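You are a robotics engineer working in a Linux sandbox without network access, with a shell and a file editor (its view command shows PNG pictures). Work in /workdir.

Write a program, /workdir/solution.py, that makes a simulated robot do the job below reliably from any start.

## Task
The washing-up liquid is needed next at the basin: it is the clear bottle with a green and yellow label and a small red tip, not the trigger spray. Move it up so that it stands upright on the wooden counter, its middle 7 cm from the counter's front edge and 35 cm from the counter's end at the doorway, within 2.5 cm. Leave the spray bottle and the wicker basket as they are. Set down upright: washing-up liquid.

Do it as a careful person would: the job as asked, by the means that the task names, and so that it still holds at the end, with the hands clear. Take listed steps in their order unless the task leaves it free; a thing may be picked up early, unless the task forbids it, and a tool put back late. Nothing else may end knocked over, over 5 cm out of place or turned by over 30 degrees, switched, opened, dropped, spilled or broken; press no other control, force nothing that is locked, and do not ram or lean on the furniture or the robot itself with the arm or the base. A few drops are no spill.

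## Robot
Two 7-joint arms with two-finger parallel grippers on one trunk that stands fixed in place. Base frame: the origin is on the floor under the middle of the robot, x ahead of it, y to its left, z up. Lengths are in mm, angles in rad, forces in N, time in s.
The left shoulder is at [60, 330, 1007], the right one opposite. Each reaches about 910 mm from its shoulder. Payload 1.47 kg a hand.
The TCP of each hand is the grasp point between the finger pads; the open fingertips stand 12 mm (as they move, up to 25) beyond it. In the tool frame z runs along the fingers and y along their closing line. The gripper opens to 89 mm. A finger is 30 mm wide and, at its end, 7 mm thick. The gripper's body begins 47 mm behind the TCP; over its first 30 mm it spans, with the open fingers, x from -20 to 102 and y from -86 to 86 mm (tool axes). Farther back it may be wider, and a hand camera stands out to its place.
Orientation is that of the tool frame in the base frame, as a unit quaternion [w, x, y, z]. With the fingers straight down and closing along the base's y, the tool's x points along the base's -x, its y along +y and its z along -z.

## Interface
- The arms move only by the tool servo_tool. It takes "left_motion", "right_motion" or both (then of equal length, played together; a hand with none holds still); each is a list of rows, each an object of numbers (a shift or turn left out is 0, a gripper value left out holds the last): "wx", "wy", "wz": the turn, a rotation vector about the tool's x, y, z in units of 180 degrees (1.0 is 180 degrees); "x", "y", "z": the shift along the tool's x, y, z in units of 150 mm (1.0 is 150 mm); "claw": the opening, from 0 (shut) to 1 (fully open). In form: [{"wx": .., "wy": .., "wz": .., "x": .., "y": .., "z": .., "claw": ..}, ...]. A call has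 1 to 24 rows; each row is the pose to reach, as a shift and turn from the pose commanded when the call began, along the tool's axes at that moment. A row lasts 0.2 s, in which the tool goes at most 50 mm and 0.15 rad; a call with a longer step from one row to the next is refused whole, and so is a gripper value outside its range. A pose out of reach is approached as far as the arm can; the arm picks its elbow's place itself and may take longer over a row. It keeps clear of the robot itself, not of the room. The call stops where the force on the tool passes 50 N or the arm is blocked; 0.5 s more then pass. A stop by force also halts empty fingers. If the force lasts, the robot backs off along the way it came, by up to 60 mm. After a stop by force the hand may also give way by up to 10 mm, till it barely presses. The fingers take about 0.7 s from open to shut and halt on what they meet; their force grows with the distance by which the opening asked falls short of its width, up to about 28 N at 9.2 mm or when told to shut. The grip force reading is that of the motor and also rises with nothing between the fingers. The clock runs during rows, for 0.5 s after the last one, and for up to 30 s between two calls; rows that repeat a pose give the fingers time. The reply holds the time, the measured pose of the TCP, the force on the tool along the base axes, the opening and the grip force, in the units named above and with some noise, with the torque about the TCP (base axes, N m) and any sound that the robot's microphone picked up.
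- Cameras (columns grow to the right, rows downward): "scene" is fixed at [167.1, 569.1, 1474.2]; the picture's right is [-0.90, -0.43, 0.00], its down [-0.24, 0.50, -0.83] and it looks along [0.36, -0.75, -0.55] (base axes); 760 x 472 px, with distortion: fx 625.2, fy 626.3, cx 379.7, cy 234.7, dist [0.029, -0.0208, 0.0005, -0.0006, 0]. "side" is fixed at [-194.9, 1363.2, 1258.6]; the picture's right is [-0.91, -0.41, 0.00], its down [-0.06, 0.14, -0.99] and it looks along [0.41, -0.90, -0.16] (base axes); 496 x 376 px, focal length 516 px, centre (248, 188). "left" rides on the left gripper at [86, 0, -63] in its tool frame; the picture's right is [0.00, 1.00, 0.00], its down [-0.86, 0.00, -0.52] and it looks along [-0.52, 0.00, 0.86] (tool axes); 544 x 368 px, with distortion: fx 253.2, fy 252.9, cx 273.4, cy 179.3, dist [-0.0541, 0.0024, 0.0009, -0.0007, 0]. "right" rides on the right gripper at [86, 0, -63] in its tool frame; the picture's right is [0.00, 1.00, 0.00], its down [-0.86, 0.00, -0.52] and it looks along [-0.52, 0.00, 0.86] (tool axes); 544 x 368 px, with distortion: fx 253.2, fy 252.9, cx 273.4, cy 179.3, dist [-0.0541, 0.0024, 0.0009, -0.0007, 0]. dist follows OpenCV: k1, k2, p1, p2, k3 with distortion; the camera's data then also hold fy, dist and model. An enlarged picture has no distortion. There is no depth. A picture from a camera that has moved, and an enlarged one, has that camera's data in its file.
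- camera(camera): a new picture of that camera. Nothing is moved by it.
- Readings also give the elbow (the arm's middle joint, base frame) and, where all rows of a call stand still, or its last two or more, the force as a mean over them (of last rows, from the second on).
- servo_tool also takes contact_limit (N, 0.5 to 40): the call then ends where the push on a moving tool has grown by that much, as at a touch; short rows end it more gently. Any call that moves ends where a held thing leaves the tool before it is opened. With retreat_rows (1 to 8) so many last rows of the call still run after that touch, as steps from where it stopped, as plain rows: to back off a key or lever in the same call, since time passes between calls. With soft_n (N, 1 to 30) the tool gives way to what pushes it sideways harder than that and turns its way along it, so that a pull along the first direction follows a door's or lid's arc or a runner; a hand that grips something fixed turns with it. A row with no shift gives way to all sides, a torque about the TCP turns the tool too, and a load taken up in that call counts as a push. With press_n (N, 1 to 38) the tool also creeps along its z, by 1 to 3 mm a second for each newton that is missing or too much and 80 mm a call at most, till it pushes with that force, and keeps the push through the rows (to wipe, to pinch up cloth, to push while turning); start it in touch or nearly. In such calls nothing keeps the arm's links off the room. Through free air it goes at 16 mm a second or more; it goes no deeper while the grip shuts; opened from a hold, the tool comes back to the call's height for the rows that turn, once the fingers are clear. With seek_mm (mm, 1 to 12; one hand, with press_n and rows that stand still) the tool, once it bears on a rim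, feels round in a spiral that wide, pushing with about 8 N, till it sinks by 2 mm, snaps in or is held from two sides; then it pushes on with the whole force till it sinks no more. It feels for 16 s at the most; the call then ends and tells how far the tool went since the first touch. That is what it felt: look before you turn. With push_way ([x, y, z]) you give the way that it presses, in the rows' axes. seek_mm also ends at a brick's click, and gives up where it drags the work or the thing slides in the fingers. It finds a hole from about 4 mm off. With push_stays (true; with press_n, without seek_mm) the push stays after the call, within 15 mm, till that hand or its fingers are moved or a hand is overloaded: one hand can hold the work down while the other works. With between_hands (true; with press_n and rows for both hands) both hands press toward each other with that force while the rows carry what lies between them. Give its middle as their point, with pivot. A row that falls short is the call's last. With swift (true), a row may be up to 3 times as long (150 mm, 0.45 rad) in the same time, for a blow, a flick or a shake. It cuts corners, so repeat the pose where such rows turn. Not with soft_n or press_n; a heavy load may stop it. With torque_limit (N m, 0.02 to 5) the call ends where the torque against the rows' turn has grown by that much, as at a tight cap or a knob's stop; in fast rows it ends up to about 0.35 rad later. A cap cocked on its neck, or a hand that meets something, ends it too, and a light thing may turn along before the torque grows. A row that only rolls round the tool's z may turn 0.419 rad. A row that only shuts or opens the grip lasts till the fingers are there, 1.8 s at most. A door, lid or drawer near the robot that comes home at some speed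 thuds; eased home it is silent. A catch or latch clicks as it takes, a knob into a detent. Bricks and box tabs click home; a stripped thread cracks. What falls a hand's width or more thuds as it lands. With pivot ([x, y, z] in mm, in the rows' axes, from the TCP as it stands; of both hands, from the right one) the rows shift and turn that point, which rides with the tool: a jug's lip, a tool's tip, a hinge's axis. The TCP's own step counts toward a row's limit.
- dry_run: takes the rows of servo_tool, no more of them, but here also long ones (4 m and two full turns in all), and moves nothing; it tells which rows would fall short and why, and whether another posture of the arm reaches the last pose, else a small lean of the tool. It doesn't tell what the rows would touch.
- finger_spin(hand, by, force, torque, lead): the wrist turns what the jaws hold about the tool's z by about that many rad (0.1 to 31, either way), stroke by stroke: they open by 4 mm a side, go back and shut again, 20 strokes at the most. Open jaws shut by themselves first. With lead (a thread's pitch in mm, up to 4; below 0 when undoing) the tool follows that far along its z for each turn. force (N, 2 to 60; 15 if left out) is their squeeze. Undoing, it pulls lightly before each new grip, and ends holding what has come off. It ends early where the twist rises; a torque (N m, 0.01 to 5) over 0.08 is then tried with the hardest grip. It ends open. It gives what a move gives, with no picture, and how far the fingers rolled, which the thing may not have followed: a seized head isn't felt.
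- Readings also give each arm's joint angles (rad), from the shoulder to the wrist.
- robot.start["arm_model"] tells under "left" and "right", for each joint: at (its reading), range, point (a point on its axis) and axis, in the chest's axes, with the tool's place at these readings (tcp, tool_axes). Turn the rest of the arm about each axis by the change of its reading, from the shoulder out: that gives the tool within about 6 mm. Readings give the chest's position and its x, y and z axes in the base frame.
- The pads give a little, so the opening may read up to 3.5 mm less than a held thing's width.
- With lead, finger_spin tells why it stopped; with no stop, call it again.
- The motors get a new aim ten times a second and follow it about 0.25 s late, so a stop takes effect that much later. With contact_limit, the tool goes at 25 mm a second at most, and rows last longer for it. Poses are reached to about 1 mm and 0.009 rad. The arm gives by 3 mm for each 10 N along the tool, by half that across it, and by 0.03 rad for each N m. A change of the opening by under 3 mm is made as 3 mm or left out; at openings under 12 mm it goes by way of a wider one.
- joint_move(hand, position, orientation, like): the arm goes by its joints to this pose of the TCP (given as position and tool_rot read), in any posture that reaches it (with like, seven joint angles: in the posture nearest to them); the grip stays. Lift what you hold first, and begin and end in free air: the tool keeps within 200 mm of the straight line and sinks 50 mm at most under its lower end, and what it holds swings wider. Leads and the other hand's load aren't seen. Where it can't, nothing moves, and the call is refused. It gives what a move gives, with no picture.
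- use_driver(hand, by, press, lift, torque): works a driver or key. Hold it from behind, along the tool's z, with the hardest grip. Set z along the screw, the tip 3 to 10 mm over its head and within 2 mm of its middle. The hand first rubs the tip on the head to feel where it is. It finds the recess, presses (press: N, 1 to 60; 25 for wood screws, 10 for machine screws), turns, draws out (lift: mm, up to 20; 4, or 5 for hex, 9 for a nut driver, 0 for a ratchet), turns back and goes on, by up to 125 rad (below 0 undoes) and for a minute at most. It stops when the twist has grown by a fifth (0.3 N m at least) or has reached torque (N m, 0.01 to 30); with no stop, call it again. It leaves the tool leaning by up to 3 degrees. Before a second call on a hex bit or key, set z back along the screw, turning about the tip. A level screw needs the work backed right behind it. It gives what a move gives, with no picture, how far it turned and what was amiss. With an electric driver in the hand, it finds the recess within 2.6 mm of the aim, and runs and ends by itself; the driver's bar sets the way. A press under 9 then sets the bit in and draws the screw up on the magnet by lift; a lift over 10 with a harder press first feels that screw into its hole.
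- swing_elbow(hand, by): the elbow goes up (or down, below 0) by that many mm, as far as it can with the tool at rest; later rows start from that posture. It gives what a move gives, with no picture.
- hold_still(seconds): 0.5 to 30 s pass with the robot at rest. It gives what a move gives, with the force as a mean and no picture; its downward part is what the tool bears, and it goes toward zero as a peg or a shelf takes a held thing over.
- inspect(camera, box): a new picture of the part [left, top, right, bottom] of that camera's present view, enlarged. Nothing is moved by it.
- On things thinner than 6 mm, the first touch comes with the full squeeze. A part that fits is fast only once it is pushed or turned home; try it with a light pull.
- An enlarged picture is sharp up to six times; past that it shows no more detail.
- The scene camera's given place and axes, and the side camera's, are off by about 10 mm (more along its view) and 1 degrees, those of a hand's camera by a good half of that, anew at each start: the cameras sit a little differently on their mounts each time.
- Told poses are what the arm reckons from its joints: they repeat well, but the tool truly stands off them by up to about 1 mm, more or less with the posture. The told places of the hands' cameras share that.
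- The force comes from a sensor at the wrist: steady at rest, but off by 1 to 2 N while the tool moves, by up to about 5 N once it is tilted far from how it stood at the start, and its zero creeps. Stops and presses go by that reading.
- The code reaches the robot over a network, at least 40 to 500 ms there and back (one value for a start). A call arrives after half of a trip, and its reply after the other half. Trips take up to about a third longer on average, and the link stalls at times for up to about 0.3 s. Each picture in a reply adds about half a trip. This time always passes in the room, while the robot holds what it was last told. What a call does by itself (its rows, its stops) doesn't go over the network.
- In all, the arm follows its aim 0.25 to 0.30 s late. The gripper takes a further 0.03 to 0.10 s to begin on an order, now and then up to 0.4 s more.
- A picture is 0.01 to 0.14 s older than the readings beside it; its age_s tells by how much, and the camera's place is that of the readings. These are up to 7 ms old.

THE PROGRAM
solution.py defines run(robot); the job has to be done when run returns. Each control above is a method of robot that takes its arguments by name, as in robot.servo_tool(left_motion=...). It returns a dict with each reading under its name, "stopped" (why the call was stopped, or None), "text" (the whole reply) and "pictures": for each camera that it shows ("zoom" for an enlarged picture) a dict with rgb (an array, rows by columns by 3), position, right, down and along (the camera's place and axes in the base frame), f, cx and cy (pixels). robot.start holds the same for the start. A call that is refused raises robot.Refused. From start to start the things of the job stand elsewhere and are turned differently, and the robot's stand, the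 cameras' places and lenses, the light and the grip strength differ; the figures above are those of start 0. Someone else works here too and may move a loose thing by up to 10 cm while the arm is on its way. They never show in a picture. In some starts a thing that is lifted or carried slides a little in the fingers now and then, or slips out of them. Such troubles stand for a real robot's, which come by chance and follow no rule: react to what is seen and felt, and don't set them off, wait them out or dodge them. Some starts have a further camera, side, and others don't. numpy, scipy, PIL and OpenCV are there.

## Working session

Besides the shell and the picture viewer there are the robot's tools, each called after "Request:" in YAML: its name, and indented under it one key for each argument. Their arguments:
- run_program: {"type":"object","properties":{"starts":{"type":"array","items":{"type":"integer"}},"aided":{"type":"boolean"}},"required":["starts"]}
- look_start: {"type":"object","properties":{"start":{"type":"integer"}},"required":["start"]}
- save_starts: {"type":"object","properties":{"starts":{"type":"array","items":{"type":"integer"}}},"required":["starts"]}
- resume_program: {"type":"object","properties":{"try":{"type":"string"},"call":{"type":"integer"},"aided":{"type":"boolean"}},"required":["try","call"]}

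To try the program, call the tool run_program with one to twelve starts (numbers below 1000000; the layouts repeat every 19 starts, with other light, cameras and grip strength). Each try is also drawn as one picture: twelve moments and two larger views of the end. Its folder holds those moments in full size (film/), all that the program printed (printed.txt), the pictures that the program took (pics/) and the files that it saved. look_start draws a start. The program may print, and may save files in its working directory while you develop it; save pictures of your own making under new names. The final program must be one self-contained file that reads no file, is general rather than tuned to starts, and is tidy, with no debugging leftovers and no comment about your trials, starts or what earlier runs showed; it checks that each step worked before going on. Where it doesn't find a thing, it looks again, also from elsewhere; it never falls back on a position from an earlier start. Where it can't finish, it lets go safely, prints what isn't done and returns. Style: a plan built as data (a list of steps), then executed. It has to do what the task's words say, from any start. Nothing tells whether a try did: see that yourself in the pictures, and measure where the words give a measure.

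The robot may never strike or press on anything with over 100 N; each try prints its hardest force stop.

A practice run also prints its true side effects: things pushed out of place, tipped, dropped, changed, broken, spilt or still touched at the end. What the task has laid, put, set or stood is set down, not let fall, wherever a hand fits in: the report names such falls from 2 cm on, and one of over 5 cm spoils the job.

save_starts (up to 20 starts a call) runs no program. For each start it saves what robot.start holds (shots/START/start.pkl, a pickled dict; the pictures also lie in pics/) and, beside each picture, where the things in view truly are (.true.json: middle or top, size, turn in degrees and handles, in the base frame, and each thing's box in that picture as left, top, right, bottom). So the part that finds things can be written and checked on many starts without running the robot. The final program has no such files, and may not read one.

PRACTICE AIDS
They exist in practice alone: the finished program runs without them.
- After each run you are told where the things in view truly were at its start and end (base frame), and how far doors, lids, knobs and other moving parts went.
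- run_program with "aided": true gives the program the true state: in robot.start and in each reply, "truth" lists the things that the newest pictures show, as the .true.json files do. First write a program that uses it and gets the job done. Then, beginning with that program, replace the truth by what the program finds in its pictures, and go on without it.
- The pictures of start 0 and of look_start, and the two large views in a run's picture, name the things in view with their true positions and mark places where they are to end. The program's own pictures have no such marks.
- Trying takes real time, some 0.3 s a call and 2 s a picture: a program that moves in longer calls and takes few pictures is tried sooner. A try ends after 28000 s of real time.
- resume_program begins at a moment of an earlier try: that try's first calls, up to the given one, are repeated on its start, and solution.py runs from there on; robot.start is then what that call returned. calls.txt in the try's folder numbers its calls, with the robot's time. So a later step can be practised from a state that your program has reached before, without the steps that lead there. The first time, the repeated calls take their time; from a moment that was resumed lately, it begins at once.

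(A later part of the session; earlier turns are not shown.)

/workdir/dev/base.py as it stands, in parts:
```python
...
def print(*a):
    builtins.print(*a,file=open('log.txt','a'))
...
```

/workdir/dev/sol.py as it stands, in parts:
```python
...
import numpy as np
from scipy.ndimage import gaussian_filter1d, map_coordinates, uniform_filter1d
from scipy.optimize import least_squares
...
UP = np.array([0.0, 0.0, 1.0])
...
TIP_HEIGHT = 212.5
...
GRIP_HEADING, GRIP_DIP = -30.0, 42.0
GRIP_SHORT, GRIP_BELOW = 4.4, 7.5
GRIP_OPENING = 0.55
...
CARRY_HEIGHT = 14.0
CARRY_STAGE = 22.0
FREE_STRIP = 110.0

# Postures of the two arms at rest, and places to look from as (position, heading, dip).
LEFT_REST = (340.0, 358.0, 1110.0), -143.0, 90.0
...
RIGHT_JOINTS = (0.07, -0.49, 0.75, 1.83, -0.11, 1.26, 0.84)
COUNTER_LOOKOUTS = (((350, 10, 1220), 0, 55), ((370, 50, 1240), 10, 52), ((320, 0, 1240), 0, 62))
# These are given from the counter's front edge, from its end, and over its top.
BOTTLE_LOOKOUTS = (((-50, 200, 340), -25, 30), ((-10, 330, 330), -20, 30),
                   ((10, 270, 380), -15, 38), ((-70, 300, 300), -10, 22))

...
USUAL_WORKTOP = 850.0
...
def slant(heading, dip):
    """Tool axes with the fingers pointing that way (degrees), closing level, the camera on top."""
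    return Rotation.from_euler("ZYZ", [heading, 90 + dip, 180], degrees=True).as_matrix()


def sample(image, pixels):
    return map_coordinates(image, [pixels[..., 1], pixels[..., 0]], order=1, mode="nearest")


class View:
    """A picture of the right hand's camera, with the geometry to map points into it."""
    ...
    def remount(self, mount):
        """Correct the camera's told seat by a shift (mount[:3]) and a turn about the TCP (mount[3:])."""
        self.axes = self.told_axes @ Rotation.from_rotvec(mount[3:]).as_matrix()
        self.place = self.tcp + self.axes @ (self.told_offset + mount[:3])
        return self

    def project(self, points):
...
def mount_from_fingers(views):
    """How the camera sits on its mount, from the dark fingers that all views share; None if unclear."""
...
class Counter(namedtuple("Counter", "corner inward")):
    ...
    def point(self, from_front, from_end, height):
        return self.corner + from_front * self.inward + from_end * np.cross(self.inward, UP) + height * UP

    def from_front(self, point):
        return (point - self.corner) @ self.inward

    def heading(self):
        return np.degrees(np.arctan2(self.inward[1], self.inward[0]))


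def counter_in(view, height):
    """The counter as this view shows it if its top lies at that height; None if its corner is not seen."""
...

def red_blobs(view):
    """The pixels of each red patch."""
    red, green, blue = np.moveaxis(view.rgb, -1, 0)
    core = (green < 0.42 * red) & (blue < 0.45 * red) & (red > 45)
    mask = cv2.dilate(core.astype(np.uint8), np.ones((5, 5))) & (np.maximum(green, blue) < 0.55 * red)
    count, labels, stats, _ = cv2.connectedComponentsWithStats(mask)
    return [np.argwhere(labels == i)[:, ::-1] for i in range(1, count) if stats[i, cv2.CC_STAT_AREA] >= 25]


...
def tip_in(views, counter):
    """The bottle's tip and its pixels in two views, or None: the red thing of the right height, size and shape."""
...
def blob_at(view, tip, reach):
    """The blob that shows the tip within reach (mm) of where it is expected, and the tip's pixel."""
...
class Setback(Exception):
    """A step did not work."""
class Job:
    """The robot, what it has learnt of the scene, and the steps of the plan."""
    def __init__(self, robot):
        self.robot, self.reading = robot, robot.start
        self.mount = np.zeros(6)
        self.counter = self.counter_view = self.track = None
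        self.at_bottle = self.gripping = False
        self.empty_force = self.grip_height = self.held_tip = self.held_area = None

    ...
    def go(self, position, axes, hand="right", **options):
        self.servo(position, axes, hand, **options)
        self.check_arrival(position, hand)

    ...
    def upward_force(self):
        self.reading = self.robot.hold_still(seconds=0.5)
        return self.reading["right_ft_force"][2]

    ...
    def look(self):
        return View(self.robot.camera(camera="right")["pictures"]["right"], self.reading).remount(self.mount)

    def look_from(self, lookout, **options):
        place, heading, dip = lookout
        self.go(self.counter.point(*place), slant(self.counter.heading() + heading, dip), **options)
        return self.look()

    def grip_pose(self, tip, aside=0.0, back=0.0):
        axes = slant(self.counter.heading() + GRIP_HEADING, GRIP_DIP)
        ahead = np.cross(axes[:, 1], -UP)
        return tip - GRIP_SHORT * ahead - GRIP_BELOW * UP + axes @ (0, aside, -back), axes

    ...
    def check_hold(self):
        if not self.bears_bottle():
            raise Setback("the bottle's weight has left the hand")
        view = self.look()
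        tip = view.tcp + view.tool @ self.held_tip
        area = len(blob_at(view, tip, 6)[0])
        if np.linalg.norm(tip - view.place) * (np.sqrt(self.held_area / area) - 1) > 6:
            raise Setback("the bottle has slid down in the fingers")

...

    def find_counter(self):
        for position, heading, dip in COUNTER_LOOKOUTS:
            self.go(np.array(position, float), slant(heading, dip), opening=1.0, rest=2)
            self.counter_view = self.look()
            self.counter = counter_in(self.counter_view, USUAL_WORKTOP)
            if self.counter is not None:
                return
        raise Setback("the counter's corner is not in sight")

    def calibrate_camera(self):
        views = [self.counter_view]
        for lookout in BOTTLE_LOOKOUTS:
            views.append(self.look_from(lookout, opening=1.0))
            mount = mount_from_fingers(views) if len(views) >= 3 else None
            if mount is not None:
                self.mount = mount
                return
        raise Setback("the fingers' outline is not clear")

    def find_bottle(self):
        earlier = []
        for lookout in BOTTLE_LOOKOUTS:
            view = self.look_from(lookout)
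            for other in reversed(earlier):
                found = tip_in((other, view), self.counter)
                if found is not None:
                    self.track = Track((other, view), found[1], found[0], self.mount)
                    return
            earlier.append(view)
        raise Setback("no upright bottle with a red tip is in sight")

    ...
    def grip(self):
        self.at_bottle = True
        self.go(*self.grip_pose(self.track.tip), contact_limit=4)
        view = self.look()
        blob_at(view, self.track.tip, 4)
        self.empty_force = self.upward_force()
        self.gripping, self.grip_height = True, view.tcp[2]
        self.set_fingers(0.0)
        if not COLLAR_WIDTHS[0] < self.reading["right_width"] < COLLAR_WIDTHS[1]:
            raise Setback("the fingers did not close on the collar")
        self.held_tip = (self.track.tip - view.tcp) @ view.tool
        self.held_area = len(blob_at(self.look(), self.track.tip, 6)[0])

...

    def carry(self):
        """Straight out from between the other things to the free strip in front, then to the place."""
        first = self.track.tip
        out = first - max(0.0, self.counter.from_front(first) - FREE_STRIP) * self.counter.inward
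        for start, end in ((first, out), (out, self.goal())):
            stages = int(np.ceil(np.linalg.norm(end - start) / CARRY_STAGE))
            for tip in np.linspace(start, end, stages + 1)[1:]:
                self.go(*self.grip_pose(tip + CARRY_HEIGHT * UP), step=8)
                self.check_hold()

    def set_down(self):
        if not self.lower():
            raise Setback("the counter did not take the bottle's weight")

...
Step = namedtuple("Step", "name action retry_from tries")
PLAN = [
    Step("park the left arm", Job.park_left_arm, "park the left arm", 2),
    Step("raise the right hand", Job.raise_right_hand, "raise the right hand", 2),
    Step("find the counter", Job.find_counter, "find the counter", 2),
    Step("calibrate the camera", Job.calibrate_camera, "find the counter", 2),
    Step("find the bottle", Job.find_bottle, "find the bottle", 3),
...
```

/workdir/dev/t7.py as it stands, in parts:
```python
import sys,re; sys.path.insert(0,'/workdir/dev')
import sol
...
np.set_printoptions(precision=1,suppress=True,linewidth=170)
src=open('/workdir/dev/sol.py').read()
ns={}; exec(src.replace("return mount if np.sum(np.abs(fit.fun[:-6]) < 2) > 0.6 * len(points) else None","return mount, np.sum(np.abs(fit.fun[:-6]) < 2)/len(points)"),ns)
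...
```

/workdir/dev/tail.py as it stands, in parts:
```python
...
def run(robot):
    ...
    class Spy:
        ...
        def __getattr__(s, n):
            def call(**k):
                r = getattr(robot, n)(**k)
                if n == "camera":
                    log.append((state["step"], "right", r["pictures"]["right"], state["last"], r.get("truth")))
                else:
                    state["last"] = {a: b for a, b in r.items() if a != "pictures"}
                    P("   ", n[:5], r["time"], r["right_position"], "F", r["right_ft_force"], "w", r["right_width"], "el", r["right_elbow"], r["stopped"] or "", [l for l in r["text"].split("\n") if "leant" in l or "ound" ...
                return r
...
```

```bash
cd /workdir && python3 - <<'E'
s=open('dev/sol.py').read()
s=s.replace('''BOTTLE_LOOKOUTS = (((-50, 200, 340), -25, 30), ((-10, 330, 330), -20, 30),
                   ((10, 270, 380), -15, 38), ((-70, 300, 300), -10, 22))''','''BOTTLE_LOOKOUTS = (((-50, 200, 340), -25, 30), ((-10, 305, 330), -32, 30),
                   ((20, 250, 375), -25, 38), ((-30, 285, 290), -30, 22))''')
s=s.replace("GRIP_SHORT, GRIP_BELOW = 4.4, 7.5","GRIP_SHORT, GRIP_BELOW = 4.4, 8.5")
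s=s.replace("(((350, 10, 1220), 0, 55), ((370, 50, 1240), 10, 52), ((320, 0, 1240), 0, 62))","(((350, 10, 1220), 0, 55), ((370, 60, 1240), 0, 58), ((330, 30, 1250), 0, 50))")
open('dev/sol.py','w').write(s)
open('dev/x1.py','w').write('''
def _all_counter(job):
    for position, heading, dip in COUNTER_LOOKOUTS + COUNTER_LOOKOUTS[:1]:
        job.go(np.array(position, float), slant(heading, dip), opening=1.0, rest=2)
        c = counter_in(job.look(), 848.)
        print("counter", c and c.point(70, 350, 0).round())
def _all_bottle(job):
    vs = [job.look_from(l) for l in BOTTLE_LOOKOUTS + BOTTLE_LOOKOUTS[:1]]
    print("pairs", [(lambda f: f and f[0].round().tolist())(tip_in(p, job.counter)) for p in combinations(vs[:4], 2)])
def _set(a, b):
    def f(job):
        global FROM_FRONT, FROM_END
        FROM_FRONT, FROM_END = a, b
    return f
_once = []
def _fool(job):
    if not _once:
        _once.append(1); job.track.tip = job.track.tip + [-50, -30, 0]
_base = list(PLAN)
def _again(tag, steps):
    return [s._replace(name=s.name + tag, retry_from=s.retry_from + tag if s.retry_from != "find the counter" else s.retry_from) for s in steps]
PLAN[:] = (_base[:2] + [Step("allc", _all_counter, "allc", 1)] + _base[2:4] + [Step("allb", _all_bottle, "allb", 1), Step("s1", _set(120, 370), "s1", 1)]
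    + _base[4:5] + [Step("fool", _fool, "fool", 1)] + _base[5:14]
    + [Step("allb2", _all_bottle, "allb2", 1), Step("s2", _set(45, 290), "s2", 1)] + _again(" 2", _base[4:14])
    + [Step("s3", _set(70, 350), "s3", 1)] + _again(" 3", _base[4:]))
''')
E
cat dev/sol.py dev/x1.py dev/tail.py > solution.py && python3 -c "import solution"
python3 - <<'E'
import json,glob
for s in range(19):
    for f in glob.glob(f'/workdir/shots/{s}/pics/*.true.json'):
        T=json.load(open(f)); T=T['things'] if isinstance(T,dict) else T
        d={t['name']:t for t in T}
        if 'washing-up liquid bottle' in d and 'lined wicker basket' in d:
            b=d['washing-up liquid bottle']; e=d['lined wicker basket']['centre'][1]+146; print(s,e,b['centre'][0],e-b['centre'][1],b['yaw'],end=' | '); break
E
```

```text
0 270.0 614.0 316.0 84.0 | 1 270.0 648.0 296.0 -116.0 | 2 170.0 755.0 301.0 -145.0 | 3 170.0 637.0 303.0 165.0 | 4 270.0 641.0 301.0 15.0 | 5 220.0 638.0 301.0 172.0 | 6 170.0 734.0 296.0 159.0 | 7 220.0 601.0 295.0 22.0 | 8 220.0 710.0 302.0 16.0 | 9 170.0 694.0 287.0 164.0 | 10 220.0 672.0 297.0 37.0 | 11 170.0 699.0 314.0 178.0 | 12 270.0 640.0 292.0 10.0 | 13 220.0 733.0 301.0 82.0 | 14 170.0 706.0 298.0 171.0 | 15 220.0 651.0 297.0 101.0 | 16 220.0 691.0 311.0 11.0 | 17 220.0 643.0 300.0 30.0 | 18 170.0 610.0 297.0 -36.0 | 
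```

Request:
run_program:
  starts: [107,109,131]
  aided: true

```text
start 107: the program ran to its end; ended at 192 s after 181 calls; force stops 0; side effects: none; picture: runs/012_start107/film.png
truly, at the start (base frame, mm): washing-up liquid bottle middle [640.0, -22.0, 944.0], turned 10.0 degrees; vanity top top [630.0, 50.0, 848.0], turned 180.0 degrees; thin toilet roll middle [567.0, 124.0, 908.0], turned -130.0 degrees; lined wicker basket middle [607.0, 124.0, 948.0], turned 180.0 degrees; purple toilet roll pack middle [607.0, 121.0, 928.0]; washing-up liquid cap middle [640.0, -22.0, 1047.0], turned 10.0 degrees; thin toilet roll middle [647.0, 124.0, 908.0], turned 180.0 degrees; heater cord middle [204.0, -498.0, 1340.0]; red spray trigger middle [753.0, -110.0, 1068.0], turned to -0.0 degrees (shut 0.0, open 22.0); hot tap knob middle [726.0, -383.0, 1096.0], turned to 0.0 degrees (shut 0.0, open 90.0)
truly, at the end (base frame, mm): washing-up liquid bottle middle [543.0, -76.0, 944.0], turned 11.0 degrees; vanity top top [630.0, 50.0, 848.0], turned 180.0 degrees; washing-up liquid cap middle [543.0, -76.0, 1047.0], turned 11.0 degrees; lined wicker basket middle [607.0, 124.0, 948.0], turned 180.0 degrees; thin toilet roll middle [567.0, 124.0, 908.0], turned -130.0 degrees; purple toilet roll pack middle [607.0, 121.0, 928.0]; thin toilet roll middle [647.0, 124.0, 908.0], turned 180.0 degrees; dark teal towel middle [394.0, 692.0, 1288.0], its own corners [[511.0, 666.0, 894.0], [287.0, 721.0, 885.0], [262.0, 691.0, 1284.0], [493.0, 642.0, 1274.0]], 7% lying open; red spray trigger middle [753.0, -110.0, 1068.0], turned to -0.0 degrees (shut 0.0, open 22.0); glass cleaner spray middle [713.0, -110.0, 978.0], turned 180.0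 degrees
truly, parts that move: red spray trigger turns from 0 (shut) to 22 (open) degrees: -0 at the start, -0 to -0 on the way, -0 at the end; hot tap knob turns from 0 (shut) to 90 (open) degrees: 0 at the start, 0 to 0 on the way, 0 at the end; hand soap pump slides from 0 (shut) to 12 (open) mm: -0 at the start, -0 to -0 on the way, -0 at the end
counter [549. -80. 848.]
counter [549. -80. 848.]
counter [549. -79. 848.]
counter [549. -80. 848.]
pairs [[641.0, -20.0, 1060.0], [641.0, -20.0, 1060.0], [642.0, -21.0, 1059.0], [641.0, -20.0, 1061.0], [641.0, -21.0, 1061.0], [641.0, -21.0, 1060.0]]
Could not close in on the cap: the bottle's tip is not where it was
pairs [[600.0, -99.0, 1061.0], [600.0, -99.0, 1062.0], [601.0, -99.0, 1061.0], [599.0, -98.0, 1063.0], [601.0, -99.0, 1060.0], [600.0, -99.0, 1061.0]]
The washing-up liquid stands at its place.

start 109: the program ran to its end; ended at 241 s after 212 calls; force stops 0; side effects: none; picture: runs/012_start109/film.png
truly, at the start (base frame, mm): washing-up liquid bottle middle [706.0, -128.0, 944.0], turned 171.0 degrees; thin toilet roll middle [567.0, 24.0, 908.0], turned -130.0 degrees; lined wicker basket middle [607.0, 24.0, 948.0], turned 180.0 degrees; purple toilet roll pack middle [607.0, 21.0, 928.0]; thin toilet roll middle [647.0, 24.0, 908.0], turned 180.0 degrees; washing-up liquid cap middle [706.0, -128.0, 1047.0], turned 171.0 degrees; red spray trigger middle [753.0, -210.0, 1068.0], turned to -0.0 degrees (shut 0.0, open 22.0); glass cleaner spray middle [713.0, -210.0, 978.0], turned 180.0 degrees; hot tap knob middle [726.0, -483.0, 1096.0], turned to 0.0 degrees (shut 0.0, open 90.0); heater cord middle [204.0, -598.0, 1340.0]; blue tap lever middle [749.0, -454.0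, 1248.0], turned to 0.0 degrees (shut 0.0, open 90.0)
truly, at the end (base frame, mm): washing-up liquid bottle middle [540.0, -175.0, 944.0], turned 173.0 degrees; vanity top top [630.0, -50.0, 848.0], turned 180.0 degrees; washing-up liquid cap middle [540.0, -175.0, 1047.0], turned 173.0 degrees; lined wicker basket middle [607.0, 24.0, 948.0], turned 180.0 degrees; thin toilet roll middle [567.0, 24.0, 908.0], turned -130.0 degrees; purple toilet roll pack middle [607.0, 21.0, 928.0]; thin toilet roll middle [647.0, 24.0, 908.0], turned 180.0 degrees; red spray trigger middle [753.0, -210.0, 1068.0], turned to -0.0 degrees (shut 0.0, open 22.0); glass cleaner spray middle [713.0, -210.0, 978.0], turned 180.0 degrees
truly, parts that move: red spray trigger turns from 0 (shut) to 22 (open) degrees: -0 at the start, -0 to -0 on the way, -0 at the end; hot tap knob turns from 0 (shut) to 90 (open) degrees: 0 at the start, 0 to 0 on the way, 0 at the end; blue tap lever turns from 0 (shut) to 90 (open) degrees: 0 at the start, 0 to 0 on the way, 0 at the end; hand soap pump slides from 0 (shut) to 12 (open) mm: -0 at the start, -0 to -0 on the way, -0 at the end
counter [ 551. -184.  848.]
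counter [ 552. -183.  848.]
counter [ 551. -183.  848.]
counter [ 551. -183.  848.]
pairs [[709.0, -128.0, 1061.0], [707.0, -127.0, 1063.0], [709.0, -127.0, 1062.0], [710.0, -128.0, 1060.0], [708.0, -127.0, 1062.0], [708.0, -127.0, 1062.0]]
Could not close in on the cap: the bottle's tip is not where it was
Could not lift the bottle: the bottle's weight has left the hand
pairs [[600.0, -198.0, 1062.0], [601.0, -199.0, 1061.0], [600.0, -198.0, 1062.0], [601.0, -198.0, 1062.0], [602.0, -199.0, 1061.0], [601.0, -198.0, 1062.0]]
The washing-up liquid stands at its place.

start 131: the program ran to its end; ended at 214 s after 179 calls; force stops 0; side effects: none; picture: runs/012_start131/film.png
truly, at the start (base frame, mm): washing-up liquid bottle middle [643.0, -80.0, 944.0], turned 30.0 degrees; vanity top top [630.0, 0.0, 848.0], turned -180.0 degrees; thin toilet roll middle [567.0, 74.0, 908.0], turned -130.0 degrees; lined wicker basket middle [607.0, 74.0, 948.0], turned -180.0 degrees; purple toilet roll pack middle [607.0, 72.0, 928.0]; washing-up liquid cap middle [643.0, -80.0, 1047.0], turned 30.0 degrees; thin toilet roll middle [647.0, 74.0, 908.0], turned 180.0 degrees; heater cord middle [204.0, -548.0, 1340.0]; red spray trigger middle [753.0, -160.0, 1068.0], turned to -0.0 degrees (shut 0.0, open 22.0); glass cleaner spray middle [714.0, -160.0, 978.0], turned -180.0 degrees
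truly, at the end (base frame, mm): washing-up liquid bottle middle [546.0, -128.0, 944.0], turned 30.0 degrees; vanity top top [630.0, 0.0, 848.0], turned -180.0 degrees; washing-up liquid cap middle [546.0, -128.0, 1047.0], turned 30.0 degrees; lined wicker basket middle [607.0, 74.0, 948.0], turned -180.0 degrees; purple toilet roll pack middle [607.0, 72.0, 928.0]; thin toilet roll middle [567.0, 74.0, 908.0], turned -130.0 degrees; dark teal towel middle [394.0, 642.0, 1288.0], its own corners [[511.0, 616.0, 894.0], [287.0, 671.0, 885.0], [261.0, 641.0, 1284.0], [493.0, 593.0, 1274.0]], 7% lying open; thin toilet roll middle [647.0, 74.0, 908.0], turned 180.0 degrees; red spray trigger middle [753.0, -160.0, 1068.0], turned to -0.0 degrees (shut 0.0, open 22.0); glass cleaner spray middle [714.0, -160.0, 978.0], turned -180.0 degrees
truly, parts that move: red spray trigger turns from 0 (shut) to 22 (open) degrees: -0 at the start, -0 to -0 on the way, -0 at the end; blue tap lever turns from 0 (shut) to 90 (open) degrees: 0 at the start, 0 to 0 on the way, 0 at the end; hot tap knob turns from 0 (shut) to 90 (open) degrees: 0 at the start, 0 to 0 on the way, 0 at the end
counter [ 551. -120.  848.]
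counter [ 551. -122.  848.]
counter [ 551. -121.  848.]
counter [ 552. -121.  848.]
pairs [[644.0, -79.0, 1061.0], [644.0, -79.0, 1060.0], [644.0, -79.0, 1061.0], [643.0, -79.0, 1062.0], [644.0, -79.0, 1060.0], [643.0, -79.0, 1061.0]]
Could not close in on the cap: the bottle's tip is not where it was
pairs [[597.0, -148.0, 1061.0], [596.0, -148.0, 1062.0], [597.0, -148.0, 1061.0], [596.0, -146.0, 1064.0], [598.0, -148.0, 1060.0], [597.0, -148.0, 1061.0]]
The washing-up liquid stands at its place.
```

```bash
cd /workdir; for s in 107 109 131; do echo $s; grep -A1 '^measure' runs/012_start$s/log.txt | grep '='; grep -E 'leant|ound' runs/012_start$s/log.txt | cut -c1-200; python3 - <<E
import re
st='';o=[]
for l in open('/workdir/runs/012_start$s/log.txt'):
    if not l.startswith(' '): st=l.strip()
    m=re.search(r'^ +\S+ \S+ (\[.*?\]).* el (\[.*?\])',l)
    if m and not st.startswith('park'): o.append((eval(m.group(2))[1],st,m.group(1),m.group(2)))
for x in sorted(o)[:3]: print('   ',x)
E
done
```

```text
107
  = [ 639.7  -21.2 1062.1] [ 597.7  -98.5 1062.1] [-2.7  0.   2.3] [-0.04 -0.04  0.11]
  = [ 599.5 -100.5 1060.3] [ 521.5  -22.7 1060.3] [-2.7  0.   2.3] [-0.23  0.48  0.07]
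  = [ 521.6  -19.9 1058.8] [ 542.8  -75.9 1058.8] [-2.7  0.   2.3] [-0.59 -0.53  1.07]
    (-329.1, 'grip the collar 2', '[597.4, -101.2, 1050.6]', '[169.0, -329.1, 1284.0]')
    (-329.1, 'lift the bottle 2', '[595.4, -98.3, 1065.5]', '[165.0, -329.1, 1285.0]')
    (-329.1, 'lift the bottle 2', '[595.4, -98.3, 1065.7]', '[165.0, -329.1, 1285.0]')
109
  = [ 706.4 -129.1 1062.4] [ 597.8 -199.8 1062.4] [ 0.3 -0.2 -6.7] [-0.07 -0.8   0.81]
  = [ 703.6 -127.1 1062.4] [ 599.1 -200.4 1062.4] [ 0.3 -0.2 -6.7] [-0.04 -0.65  0.55]
  = [ 600.3 -199.5 1059.2] [ 521.9 -122.8 1059.2] [ 0.3 -0.2 -6.7] [-0.6  -0.13  0.17]
  = [ 523.4 -122.6 1056.7] [ 541.  -177.7 1056.7] [ 0.3 -0.2 -6.7] [-1.11 -1.02  0.98]
    (-336.1, 'close in on the cap', '[647.0, -113.0, 1104.2]', '[199.0, -336.1, 1269.9]')
    (-334.9, '!! Setback("the bottle\'s weight has left the hand")', '[702.1, -125.8, 1071.2]', '[246.0, -334.9, 1240.0]')
    (-334.9, 'lift the bottle', '[702.1, -125.8, 1071.2]', '[246.0, -334.9, 1240.0]')
131
  = [ 642.2  -79.1 1063. ] [ 597.1 -148.  1063. ] [3.4 4.9 6.6] [ 0.15  0.02 -0.33]
  = [ 596.6 -149.2 1060.1] [ 521.9  -70.8 1060.1] [3.4 4.9 6.6] [-0.01  0.52 -0.49]
  = [ 522.6  -72.  1060.9] [ 546.1 -127.9 1060.9] [3.4 4.9 6.6] [-0.09  0.17 -0.42]
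    (-306.2, 'grip the collar 2', '[592.2, -146.3, 1052.1]', '[108.0, -306.2, 1299.9]')
    (-306.2, 'grip the collar 2', '[592.2, -146.8, 1051.9]', '[108.0, -306.2, 1299.9]')
    (-306.2, 'grip the collar 2', '[592.2, -146.8, 1051.9]', '[108.0, -306.2, 1299.9]')
```

```bash
cd /workdir && python3 - <<'E'
s=open('dev/sol.py').read()
s=s.replace("        self.mount = np.zeros(6)\n        self.counter","        self.mount = self.finger_mount = np.zeros(6)\n        self.counter")
s=s.replace("                self.mount = mount\n                return","                self.mount = self.finger_mount = mount\n                return")
s=s.replace("found[1], found[0], self.mount)","found[1], found[0], self.finger_mount)")
s=s.replace('''        view = self.look()
        blob_at(view, self.track.tip, 4)
        self.empty_force = self.upward_force()
''','''        self.empty_force = self.upward_force()
        view = self.look()
        blob_at(view, self.track.tip, 4)
''')
open('dev/sol.py','w').write(s)
import json,glob,re,numpy as np
P={}
for k in range(19):
    for f in glob.glob(f'/workdir/shots/{k}/pics/*.true.json'):
        T=json.load(open(f)); T=T['things'] if isinstance(T,dict) else T
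        for t in T:
            if t['name']=='washing-up liquid bottle': P[k]=np.array(t['centre'][:2])
o=[]
for d in sorted(glob.glob('runs/008*')+glob.glob('runs/011*')):
    n=int(d.split('start')[1]); txt=open(d+'/log.txt').read()
    tip=np.array(re.search(r'close in on the cap\n(?:    .*\n)+  = \[(.*?)\]',txt).group(1).split(),float)
    o.append((n,round(float(np.linalg.norm(tip[:2]-P[n%19])),1)))
print(o)
E
cat > dev/x2.py <<'E'

_n = []
_hold = Job.check_hold
def _bad(self):
    _hold(self); _n.append(1)
    if len(_n) % 2 == 0: raise Setback("test")
Job.check_hold = _bad
PLAN[:] = [s._replace(tries=6) if s.name.startswith("carry") else s for s in PLAN]
E
cat dev/sol.py dev/x2.py dev/tail.py > solution.py && python3 -c "import solution"
```

```text
[(0, 1.7), (16, 0.6), (17, 0.4), (18, 1.2), (102, 1.2), (103, 2.0), (105, 1.0), (107, 1.6), (109, 1.2), (111, 0.6), (113, 0.4), (115, 0.3), (118, 0.9), (123, 0.6), (124, 1.1), (131, 1.2)]
```

Request:
run_program:
  starts: [116,108]
  aided: true

```text
start 116: the program ran to its end; ended at 197 s after 177 calls; force stops 0; side effects: none; picture: runs/013_start116/film.png
truly, at the start (base frame, mm): washing-up liquid bottle middle [755.0, -131.0, 944.0], turned -145.0 degrees; vanity top top [630.0, -50.0, 848.0], turned 180.0 degrees; thin toilet roll middle [567.0, 24.0, 908.0], turned -130.0 degrees; lined wicker basket middle [607.0, 24.0, 948.0], turned 180.0 degrees; purple toilet roll pack middle [607.0, 21.0, 928.0]; thin toilet roll middle [647.0, 24.0, 908.0], turned 180.0 degrees; glass cleaner spray middle [713.0, -210.0, 978.0], turned 180.0 degrees; washing-up liquid cap middle [755.0, -131.0, 1047.0], turned -145.0 degrees; hand soap bottle middle [708.0, -585.0, 963.0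], turned -149.0 degrees
truly, at the end (base frame, mm): washing-up liquid bottle middle [632.0, -128.0, 944.0], turned -146.0 degrees; vanity top top [630.0, -50.0, 848.0], turned 180.0 degrees; washing-up liquid cap middle [632.0, -128.0, 1047.0], turned -146.0 degrees; lined wicker basket middle [607.0, 24.0, 948.0], turned 180.0 degrees; purple toilet roll pack middle [607.0, 21.0, 928.0]; thin toilet roll middle [567.0, 24.0, 908.0], turned -130.0 degrees; red spray trigger middle [753.0, -210.0, 1068.0], turned to -0.0 degrees (shut 0.0, open 22.0); thin toilet roll middle [647.0, 24.0, 908.0], turned 180.0 degrees; dark teal towel middle [394.0, 592.0, 1288.0], its own corners [[511.0, 566.0, 894.0], [287.0, 621.0, 885.0], [262.0, 591.0, 1284.0], [493.0, 542.0, 1274.0]], 7% lying open; glass cleaner spray middle [713.0, -210.0, 978.0], turned 180.0 degrees
truly, parts that move: red spray trigger turns from 0 (shut) to 22 (open) degrees: -0 at the start, -0 to -0 on the way, -0 at the end; hot tap knob turns from 0 (shut) to 90 (open) degrees: 0 at the start, 0 to 0 on the way, 0 at the end
Could not carry it to its place: test
Could not carry it to its place: test
Could not carry it to its place: test
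Could not carry it to its place: test
Could not carry it to its place: test
Could not carry it to its place: test
Not done: find the bottle, close in on the cap, measure the counter, grip the collar, lift the bottle, carry it to its place, set it down, let go, draw back, check its place, withdraw the hand.

start 108: the program ran to its end; ended at 270 s after 179 calls; force stops 0; side effects: none; picture: runs/013_start108/film.png
truly, at the start (base frame, mm): washing-up liquid bottle middle [733.0, -81.0, 944.0], turned 82.0 degrees; thin toilet roll middle [567.0, 74.0, 908.0], turned -130.0 degrees; lined wicker basket middle [607.0, 74.0, 948.0], turned 180.0 degrees; purple toilet roll pack middle [607.0, 71.0, 928.0]; thin toilet roll middle [647.0, 74.0, 908.0], turned 180.0 degrees; washing-up liquid cap middle [733.0, -81.0, 1047.0], turned 82.0 degrees; heater cord middle [204.0, -548.0, 1340.0]; red spray trigger middle [753.0, -160.0, 1068.0], turned to -0.0 degrees (shut 0.0, open 22.0); glass cleaner spray middle [713.0, -160.0, 978.0], turned 180.0 degrees
truly, at the end (base frame, mm): washing-up liquid bottle middle [610.0, -85.0, 944.0], turned 82.0 degrees; washing-up liquid cap middle [610.0, -85.0, 1047.0], turned 82.0 degrees; lined wicker basket middle [607.0, 74.0, 948.0], turned 180.0 degrees; purple toilet roll pack middle [607.0, 71.0, 928.0]; thin toilet roll middle [567.0, 74.0, 908.0], turned -130.0 degrees; red spray trigger middle [753.0, -160.0, 1068.0], turned to -0.0 degrees (shut 0.0, open 22.0); thin toilet roll middle [647.0, 74.0, 908.0], turned 180.0 degrees; glass cleaner spray middle [713.0, -160.0, 978.0], turned 180.0 degrees
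truly, parts that move: red spray trigger turns from 0 (shut) to 22 (open) degrees: -0 at the start, -0 to -0 on the way, -0 at the end; hot tap knob turns from 0 (shut) to 90 (open) degrees: 0 at the start, 0 to 0 on the way, 0 at the end
Could not carry it to its place: test
Could not carry it to its place: test
Could not carry it to its place: test
Could not carry it to its place: test
Could not carry it to its place: test
Could not carry it to its place: test
Not done: find the bottle, close in on the cap, measure the counter, grip the collar, lift the bottle, carry it to its place, set it down, let go, draw back, check its place, withdraw the hand.
```

```bash
cd /workdir && python3 - <<'E'
import pickle,glob,numpy as np
np.set_printoptions(precision=2,suppress=True)
F=[];T=[]
for d in sorted(glob.glob('runs/01[123]*')+glob.glob('runs/008*')):
    L=pickle.load(open(d+'/log.pkl','rb')); base=None
    for e in L:
        r=e[3]
        if e[0].startswith('lift'): base=r
        if e[0].startswith('carry'):
            F.append(np.subtract(r['right_ft_force'],base['right_ft_force'])); T.append(np.subtract(r['right_ft_torque'],base['right_ft_torque']))
F=np.array(F);T=np.array(T); print(len(F),F.std(0),np.abs(F).max(0),T.std(0),np.abs(T).max(0))
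E
cat > dev/x3.py <<'E'

def _hide(job):
    t = job.track.tip; e = job.counter.point(279, 0, 0)
    a = np.array([e[0], t[1], t[2]]); b = a + [0, 62, 0]
    for p in (a, b):
        job.go(*job.grip_pose(p + CARRY_HEIGHT * UP), step=8); job.check_hold()
def _again(tag, steps):
    return [s._replace(name=s.name + tag, retry_from=s.retry_from + tag if s.retry_from != "find the counter" else s.retry_from) for s in steps]
_base = list(PLAN)
PLAN[:] = _base[:9] + [Step("hide", _hide, "find the bottle", 2)] + _base[10:13] + [Step("check its place", lambda j: 0, "", 1)] + _again(" 2", _base[4:])
E
sed -i 's/"F", r\["right_ft_force"\],/"F", r["right_ft_force"], "T", r["right_ft_torque"],/' dev/tail.py
cat dev/sol.py dev/x3.py dev/tail.py > solution.py && python3 -c "import solution"
```

```text
171 [0.18 0.17 0.2 ] [0.6 0.6 0.7] [0.02 0.03 0.02] [0.07 0.1  0.06]
```

Request:
run_program:
  starts: [108]
  aided: true

```text
start 108: the program ran to its end; ended at 204 s after 144 calls; force stops 0; side effects: basket was pushed out of place; picture: runs/014_start108/film.png
truly, at the start (base frame, mm): washing-up liquid bottle middle [733.0, -81.0, 944.0], turned 82.0 degrees; thin toilet roll middle [567.0, 74.0, 908.0], turned -130.0 degrees; lined wicker basket middle [607.0, 74.0, 948.0], turned 180.0 degrees; purple toilet roll pack middle [607.0, 71.0, 928.0]; thin toilet roll middle [647.0, 74.0, 908.0], turned 180.0 degrees; washing-up liquid cap middle [733.0, -81.0, 1047.0], turned 82.0 degrees; heater cord middle [204.0, -548.0, 1340.0]; red spray trigger middle [753.0, -160.0, 1068.0], turned to -0.0 degrees (shut 0.0, open 22.0); glass cleaner spray middle [713.0, -160.0, 978.0], turned 180.0 degrees
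truly, at the end (base frame, mm): washing-up liquid bottle middle [546.0, -130.0, 944.0], turned 81.0 degrees; washing-up liquid cap middle [546.0, -130.0, 1047.0], turned 81.0 degrees; lined wicker basket middle [502.0, 92.0, 948.0], turned 152.0 degrees; purple toilet roll pack middle [503.0, 90.0, 927.0]; thin toilet roll middle [468.0, 110.0, 908.0], turned -157.0 degrees; thin toilet roll middle [546.0, 73.0, 908.0], turned 157.0 degrees; red spray trigger middle [753.0, -160.0, 1068.0], turned to -0.0 degrees (shut 0.0, open 22.0); glass cleaner spray middle [713.0, -160.0, 978.0], turned 180.0 degrees
truly, parts that move: red spray trigger turns from 0 (shut) to 22 (open) degrees: -0 at the start, -0 to -0 on the way, -0 at the end; hot tap knob turns from 0 (shut) to 90 (open) degrees: 0 at the start, 0 to 0 on the way, 0 at the end
Could not check its place 2: the bottle stands 12 mm from its place
The washing-up liquid stands at its place.
```

```bash
cd /workdir; awk '/^hide/{p=1} /^set it down 2/{if(p)exit} p' runs/014_start108/log.txt | grep -v -E '^ +servo|  = ' | sed -E 's/ el \[[^]]*\]//; s/^ +hold_ [0-9.]+//' | cut -c1-150 | head -36
```

```text
hide
 [755.5, -79.9, 1069.7] F [1.2, -1.8, -1.8] T [0.23, 0.16, 0.11] w 24.8   [([761.0, -83.0, 1061.0], 81.0, 0)]
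 [755.6, -16.9, 1070.1] F [1.8, -1.9, -1.6] T [0.23, 0.23, 0.08] w 24.8   [([761.0, -20.0, 1061.0], 81.0, 0)]
set it down
 [755.6, -16.9, 1070.1] F [1.7, -1.8, -1.9] T [0.21, 0.2, 0.08] w 24.8   [([761.0, -20.0, 1061.0], 81.0, 0)]
 [756.0, -16.6, 1055.9] F [0.8, -2.1, 0.2] T [0.23, 0.15, 0.14] w 24.8   [([761.0, -20.0, 1047.0], 81.0, 0)]
let go
draw back
check its place
find the bottle 2
close in on the cap 2
measure the counter 2
grip the collar 2
 [755.2, -17.0, 1052.6] F [1.2, -1.9, 0.7] T [0.23, 0.19, 0.12] w 48.9   [([760.0, -20.0, 1047.0], 81.0, 0)]
lift the bottle 2
 [755.9, -17.8, 1067.1] F [0.9, -1.8, -1.9] T [0.21, 0.11, 0.13] w 24.8   [([761.0, -20.0, 1062.0], 81.0, 0)]
carry it to its place 2
 [733.7, -17.8, 1066.8] F [2.3, -1.7, -1.9] T [0.19, 0.15, 0.07] w 24.8   [([739.0, -20.0, 1061.0], 81.0, 0)]
 [712.3, -18.1, 1067.6] F [1.7, -1.7, -1.7] T [0.22, 0.12, 0.12] w 24.8   [([717.0, -21.0, 1062.0], 81.0, 1)]
 [690.8, -18.2, 1067.0] F [1.4, -1.4, -1.2] T [0.2, 0.23, 0.06] w 24.8   [([696.0, -21.0, 1061.0], 81.0, 0)]
 [669.4, -18.2, 1066.8] F [1.2, -1.9, -1.2] T [0.26, 0.22, 0.12] w 24.8   [([674.0, -21.0, 1061.0], 82.0, 1)]
 [647.7, -17.7, 1067.4] F [1.7, -1.6, -1.6] T [0.21, 0.19, 0.08] w 24.8   [([653.0, -20.0, 1062.0], 81.0, 0)]
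 [626.5, -17.5, 1066.6] F [2.1, -2.0, -1.5] T [0.23, 0.2, 0.09] w 24.8   [([631.0, -20.0, 1061.0], 81.0, 0)]
 [605.0, -18.3, 1067.2] F [2.5, -1.8, -1.8] T [0.19, 0.2, 0.05] w 24.8   [([610.0, -21.0, 1062.0], 81.0, 1)]
 [583.2, -18.0, 1067.8] F [2.4, -2.6, -1.7] T [0.17, 0.13, 0.1] w 24.8   [([588.0, -20.0, 1062.0], 81.0, 1)]
 [576.4, -35.8, 1066.7] F [1.8, -2.1, -1.2] T [0.18, 0.2, 0.07] w 24.8   [([581.0, -38.0, 1061.0], 81.0, 1)]
 [570.2, -54.1, 1066.4] F [2.1, -1.9, -1.3] T [0.21, 0.23, 0.07] w 24.8   [([575.0, -57.0, 1061.0], 81.0, 1)]
 [563.2, -72.4, 1068.0] F [1.4, -1.5, -1.4] T [0.21, 0.23, 0.07] w 24.8   [([568.0, -75.0, 1062.0], 81.0, 2)]
 [556.9, -90.4, 1066.8] F [0.9, -1.6, -1.0] T [0.24, 0.22, 0.11] w 24.8   [([562.0, -93.0, 1061.0], 81.0, 1)]
 [550.2, -108.5, 1066.8] F [1.4, -1.8, -1.2] T [0.25, 0.25, 0.1] w 24.8   [([555.0, -111.0, 1061.0], 81.0, 1)]
 [543.3, -126.7, 1066.9] F [1.3, -1.8, -1.0] T [0.26, 0.26, 0.11] w 24.8   [([548.0, -129.0, 1061.0], 81.0, 1)]
```

```bash
cd /workdir && python3 - <<'E'
s=open('dev/sol.py').read()
s=s.replace('''    def heading(self):''','''    def coordinates(self, point):
        """How far the point lies from the front edge, from the end, and over the top."""
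        return np.array([self.inward, np.cross(self.inward, UP), UP]) @ (point - self.corner)

    def heading(self):''')
s=s.replace('''    def from_front(self, point):
        return (point - self.corner) @ self.inward

''','')
s=s.replace('''def red_blobs(view):''','''def basket_side(view, counter):
    """How far from the counter's end the basket's dark foot reaches; None if it is not seen."""
    lengths = np.arange(0.0, FROM_END)

    def brightness(depths):
        points = np.array([[counter.point(depth, length, 0) for length in lengths] for depth in depths])
        return uniform_filter1d(sample(view.rgb[..., 0], view.project(points)).mean(axis=0), 7)

    runs, count = label(brightness(range(34, 48, 2)) < 0.5 * np.median(brightness(range(8, 20, 2))))
    foot = max((lengths[runs == i + 1] for i in range(count)), key=len, default=[])
    return foot[-1] if len(foot) > 80 else None


def red_blobs(view):''')
s=s.replace("gaussian_filter1d, map_coordinates","gaussian_filter1d, label, map_coordinates")
open('dev/sol.py','w').write(s)
E
cat > dev/t8.py <<'E'
import sys,re; sys.path.insert(0,'/workdir/dev')
from sol import *
import pickle,glob
o=[]
for d in sorted(glob.glob('/workdir/runs/0*/log.pkl')):
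    if not re.search(r'/(00[678]|01[123])_',d): continue
    L=pickle.load(open(d,'rb'))
    V=[(e[0],View(e[2],e[3],e[1])) for e in L if e[1]!='scene']
    vs=[v for k,v in V if k in('v0','v1','v2','find the counter','calibrate the camera')][:3]
    m=mount_from_fingers(vs); r=[]
    for v in [vs[0]]+[v for k,v in V if k=='allc'][1:3]:
        c=counter_in(v.remount(m),849); r.append(basket_side(v,c))
    o.append((d[14:-8].replace('_start','/'),*r))
print(o)
E
python3 dev/t8.py | sed 's/np.float64//g'
```

```text
[('006/10', (226.0)), ('006/11', (225.0)), ('006/12', (227.0)), ('006/13', (226.0)), ('006/14', (225.0)), ('006/15', (226.0)), ('006/2', (226.0)), ('006/5', (225.0)), ('006/6', (228.0)), ('006/7', (226.0)), ('006/8', (227.0)), ('006/9', (226.0)), ('007/0', (228.0)), ('007/16', (226.0)), ('007/17', (227.0)), ('007/18', (225.0)), ('007/2', (225.0)), ('007/31', (228.0)), ('008/0', (228.0)), ('008/16', (226.0)), ('008/17', (227.0)), ('008/18', (224.0)), ('011/102', (228.0)), ('011/103', (228.0)), ('011/105', (225.0)), ('011/107', (227.0)), ('011/109', (226.0)), ('011/111', (228.0)), ('011/113', (225.0)), ('011/115', (228.0)), ('011/118', (227.0)), ('011/123', (227.0)), ('011/124', (226.0)), ('011/131', (226.0)), ('012/107', (227.0), (226.0), (228.0)), ('012/109', (226.0), None, (228.0)), ('012/131', (226.0), (224.0), (225.0)), ('013/108', (227.0)), ('013/116', (226.0))]
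```

```bash
cd /workdir && python3 - <<'E'
s=open('dev/sol.py').read()
a=s.index('    def find_counter(self):'); b=s.index('    def calibrate_camera')
s=s[:a]+'''    def find_counter(self):
        """Look for a view of the counter's corner, if possible one that also shows the basket's foot."""
        self.counter = None
        for position, heading, dip in COUNTER_LOOKOUTS:
            self.go(np.array(position, float), slant(heading, dip), opening=1.0, rest=2)
            view = self.look()
            counter = counter_in(view, USUAL_WORKTOP)
            if counter is not None:
                self.counter, self.counter_view = counter, view
                if basket_side(view, counter) > 0:
                    return
        if self.counter is None:
            raise Setback("the counter's corner is not in sight")

'''+s[b:]
s=s.replace("basket's dark foot reaches; None if it is not seen.","basket's dark foot reaches; 0 if it is not seen.").replace("return foot[-1] if len(foot) > 80 else None","return foot[-1] if len(foot) > 80 else 0.0")
a=s.index('    def carry(self):'); b=s.index('    def set_down')
s=s[:a]+'''    def carry(self):
        """Sideways clear of the basket, straight out to the free strip in front, then to the place."""
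        depth, length, _ = self.counter.coordinates(self.track.tip)
        lane = max(length, basket_side(self.counter_view, self.counter) + BASKET_CLEARANCE)
        route = np.array([(depth, length), (depth, lane), (min(depth, FREE_STRIP), lane), (FROM_FRONT, FROM_END)])
        for start, end in zip(route, route[1:]):
            stages = int(np.ceil(np.linalg.norm(end - start) / CARRY_STAGE))
            for place in np.linspace(start, end, stages + 1)[1:]:
                self.go(*self.grip_pose(self.counter.point(*place, TIP_HEIGHT + CARRY_HEIGHT)), step=8)
                self.check_hold()

'''+s[b:]
s=s.replace("FREE_STRIP = 110.0\n","FREE_STRIP = 110.0\nBASKET_CLEARANCE = 60.0\n")
s=s.replace("((370, 60, 1240), 0, 58)","((345, 60, 1235), 0, 56)")
open('dev/sol.py','w').write(s)
x=open('dev/x3.py').read()
x=x.replace("PLAN[:] = _base[:9]","PLAN[:] = _base[:2] + [Step('allc', _all_counter, 'allc', 1)] + _base[2:9]")
x='''
def _all_counter(job):
    for position, heading, dip in COUNTER_LOOKOUTS + COUNTER_LOOKOUTS[:1]:
        job.go(np.array(position, float), slant(heading, dip), opening=1.0, rest=2)
        v = job.look(); c = counter_in(v, 848.)
        print("counter", c and (c.point(70, 350, 0).round(), float(basket_side(v, c))))
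'''+x
open('dev/x3.py','w').write(x)
E
cat dev/sol.py dev/x3.py dev/tail.py > solution.py && python3 -c "import solution"
```

```text
(no output)
```

Request:
run_program:
  starts: [108,114]
  aided: true

```text
start 108: the program ran to its end; ended at 213 s after 151 calls; force stops 0; side effects: none; picture: runs/015_start108/film.png
truly, at the start (base frame, mm): washing-up liquid bottle middle [733.0, -81.0, 944.0], turned 82.0 degrees; thin toilet roll middle [567.0, 74.0, 908.0], turned -130.0 degrees; lined wicker basket middle [607.0, 74.0, 948.0], turned 180.0 degrees; purple toilet roll pack middle [607.0, 71.0, 928.0]; thin toilet roll middle [647.0, 74.0, 908.0], turned 180.0 degrees; washing-up liquid cap middle [733.0, -81.0, 1047.0], turned 82.0 degrees; heater cord middle [204.0, -548.0, 1340.0]; red spray trigger middle [753.0, -160.0, 1068.0], turned to -0.0 degrees (shut 0.0, open 22.0); glass cleaner spray middle [713.0, -160.0, 978.0], turned 180.0 degrees
truly, at the end (base frame, mm): washing-up liquid bottle middle [549.0, -131.0, 944.0], turned 82.0 degrees; vanity top top [630.0, 0.0, 848.0], turned 180.0 degrees; washing-up liquid cap middle [549.0, -131.0, 1047.0], turned 82.0 degrees; lined wicker basket middle [607.0, 74.0, 948.0], turned 180.0 degrees; purple toilet roll pack middle [607.0, 71.0, 928.0]; thin toilet roll middle [567.0, 74.0, 908.0], turned -130.0 degrees; thin toilet roll middle [647.0, 74.0, 908.0], turned 180.0 degrees; red spray trigger middle [753.0, -160.0, 1068.0], turned to -0.0 degrees (shut 0.0, open 22.0); glass cleaner spray middle [713.0, -160.0, 978.0], turned 180.0 degrees
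truly, parts that move: red spray trigger turns from 0 (shut) to 22 (open) degrees: -0 at the start, -0 to -0 on the way, -0 at the end; hot tap knob turns from 0 (shut) to 90 (open) degrees: 0 at the start, 0 to 0 on the way, 0 at the end
counter (array([ 549., -134.,  848.]), 226.0)
counter (array([ 549., -134.,  848.]), 225.0)
counter (array([ 549., -134.,  848.]), 225.0)
counter (array([ 549., -134.,  848.]), 226.0)
Could not hide: the bottle has slid down in the fingers
The washing-up liquid stands at its place.

start 114: the program ran to its end; ended at 102 s after 90 calls; force stops 0; side effects: none; picture: runs/015_start114/film.png
truly, at the start (base frame, mm): washing-up liquid bottle middle [614.0, -46.0, 944.0], turned 84.0 degrees; washing-up liquid cap middle [614.0, -46.0, 1047.0], turned 84.0 degrees; lined wicker basket middle [607.0, 124.0, 948.0], turned -180.0 degrees; thin toilet roll middle [567.0, 124.0, 908.0], turned -130.0 degrees; purple toilet roll pack middle [607.0, 122.0, 928.0]; thin toilet roll middle [647.0, 124.0, 908.0], turned 180.0 degrees; heater cord middle [204.0, -498.0, 1340.0]; red spray trigger middle [753.0, -110.0, 1068.0], turned to -0.0 degrees (shut 0.0, open 22.0); hot tap knob middle [726.0, -383.0, 1096.0], turned to 0.0 degrees (shut 0.0, open 90.0); blue tap lever middle [749.0, -354.0, 1248.0], turned to 0.0 degrees (shut 0.0, open 90.0)
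truly, at the end (base frame, mm): washing-up liquid bottle middle [756.0, 13.0, 944.0], turned 83.0 degrees; washing-up liquid cap middle [756.0, 13.0, 1047.0], turned 83.0 degrees; red spray trigger middle [753.0, -110.0, 1068.0], turned to -0.0 degrees (shut 0.0, open 22.0); lined wicker basket middle [607.0, 124.0, 948.0], turned -180.0 degrees; purple toilet roll pack middle [607.0, 122.0, 928.0]; thin toilet roll middle [647.0, 124.0, 908.0], turned 180.0 degrees; thin toilet roll middle [567.0, 124.0, 908.0], turned -130.0 degrees; glass cleaner spray middle [714.0, -110.0, 978.0], turned -180.0 degrees; blue tap lever middle [749.0, -354.0, 1248.0], turned to 0.0 degrees (shut 0.0, open 90.0); hot tap knob middle [726.0, -383.0, 1096.0], turned to 0.0 degrees (shut 0.0, open 90.0)
truly, parts that move: red spray trigger turns from 0 (shut) to 22 (open) degrees: -0 at the start, -0 to -0 on the way, -0 at the end; hot tap knob turns from 0 (shut) to 90 (open) degrees: 0 at the start, 0 to 0 on the way, 0 at the end; blue tap lever turns from 0 (shut) to 90 (open) degrees: 0 at the start, 0 to 0 on the way, 0 at the end; hand soap pump slides from 0 (shut) to 12 (open) mm: -0 at the start, -0 to -0 on the way, -0 at the end
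counter (array([548., -81., 848.]), 227.0)
counter (array([547., -82., 848.]), 226.0)
counter (array([548., -81., 848.]), 228.0)
counter (array([548., -82., 848.]), 226.0)
Could not close in on the cap 2: the right hand fell short of its aim
Could not close in on the cap 2: the right hand fell short of its aim
Could not close in on the cap 2: the right hand fell short of its aim
Could not close in on the cap 2: the right hand fell short of its aim
Could not close in on the cap 2: the right hand fell short of its aim
Could not close in on the cap 2: the right hand fell short of its aim
Not done: find the bottle 2, close in on the cap 2, measure the counter 2, grip the collar 2, lift the bottle 2, carry it to its place 2, set it down 2, let go 2, draw back 2, check its place 2, withdraw the hand 2.
```

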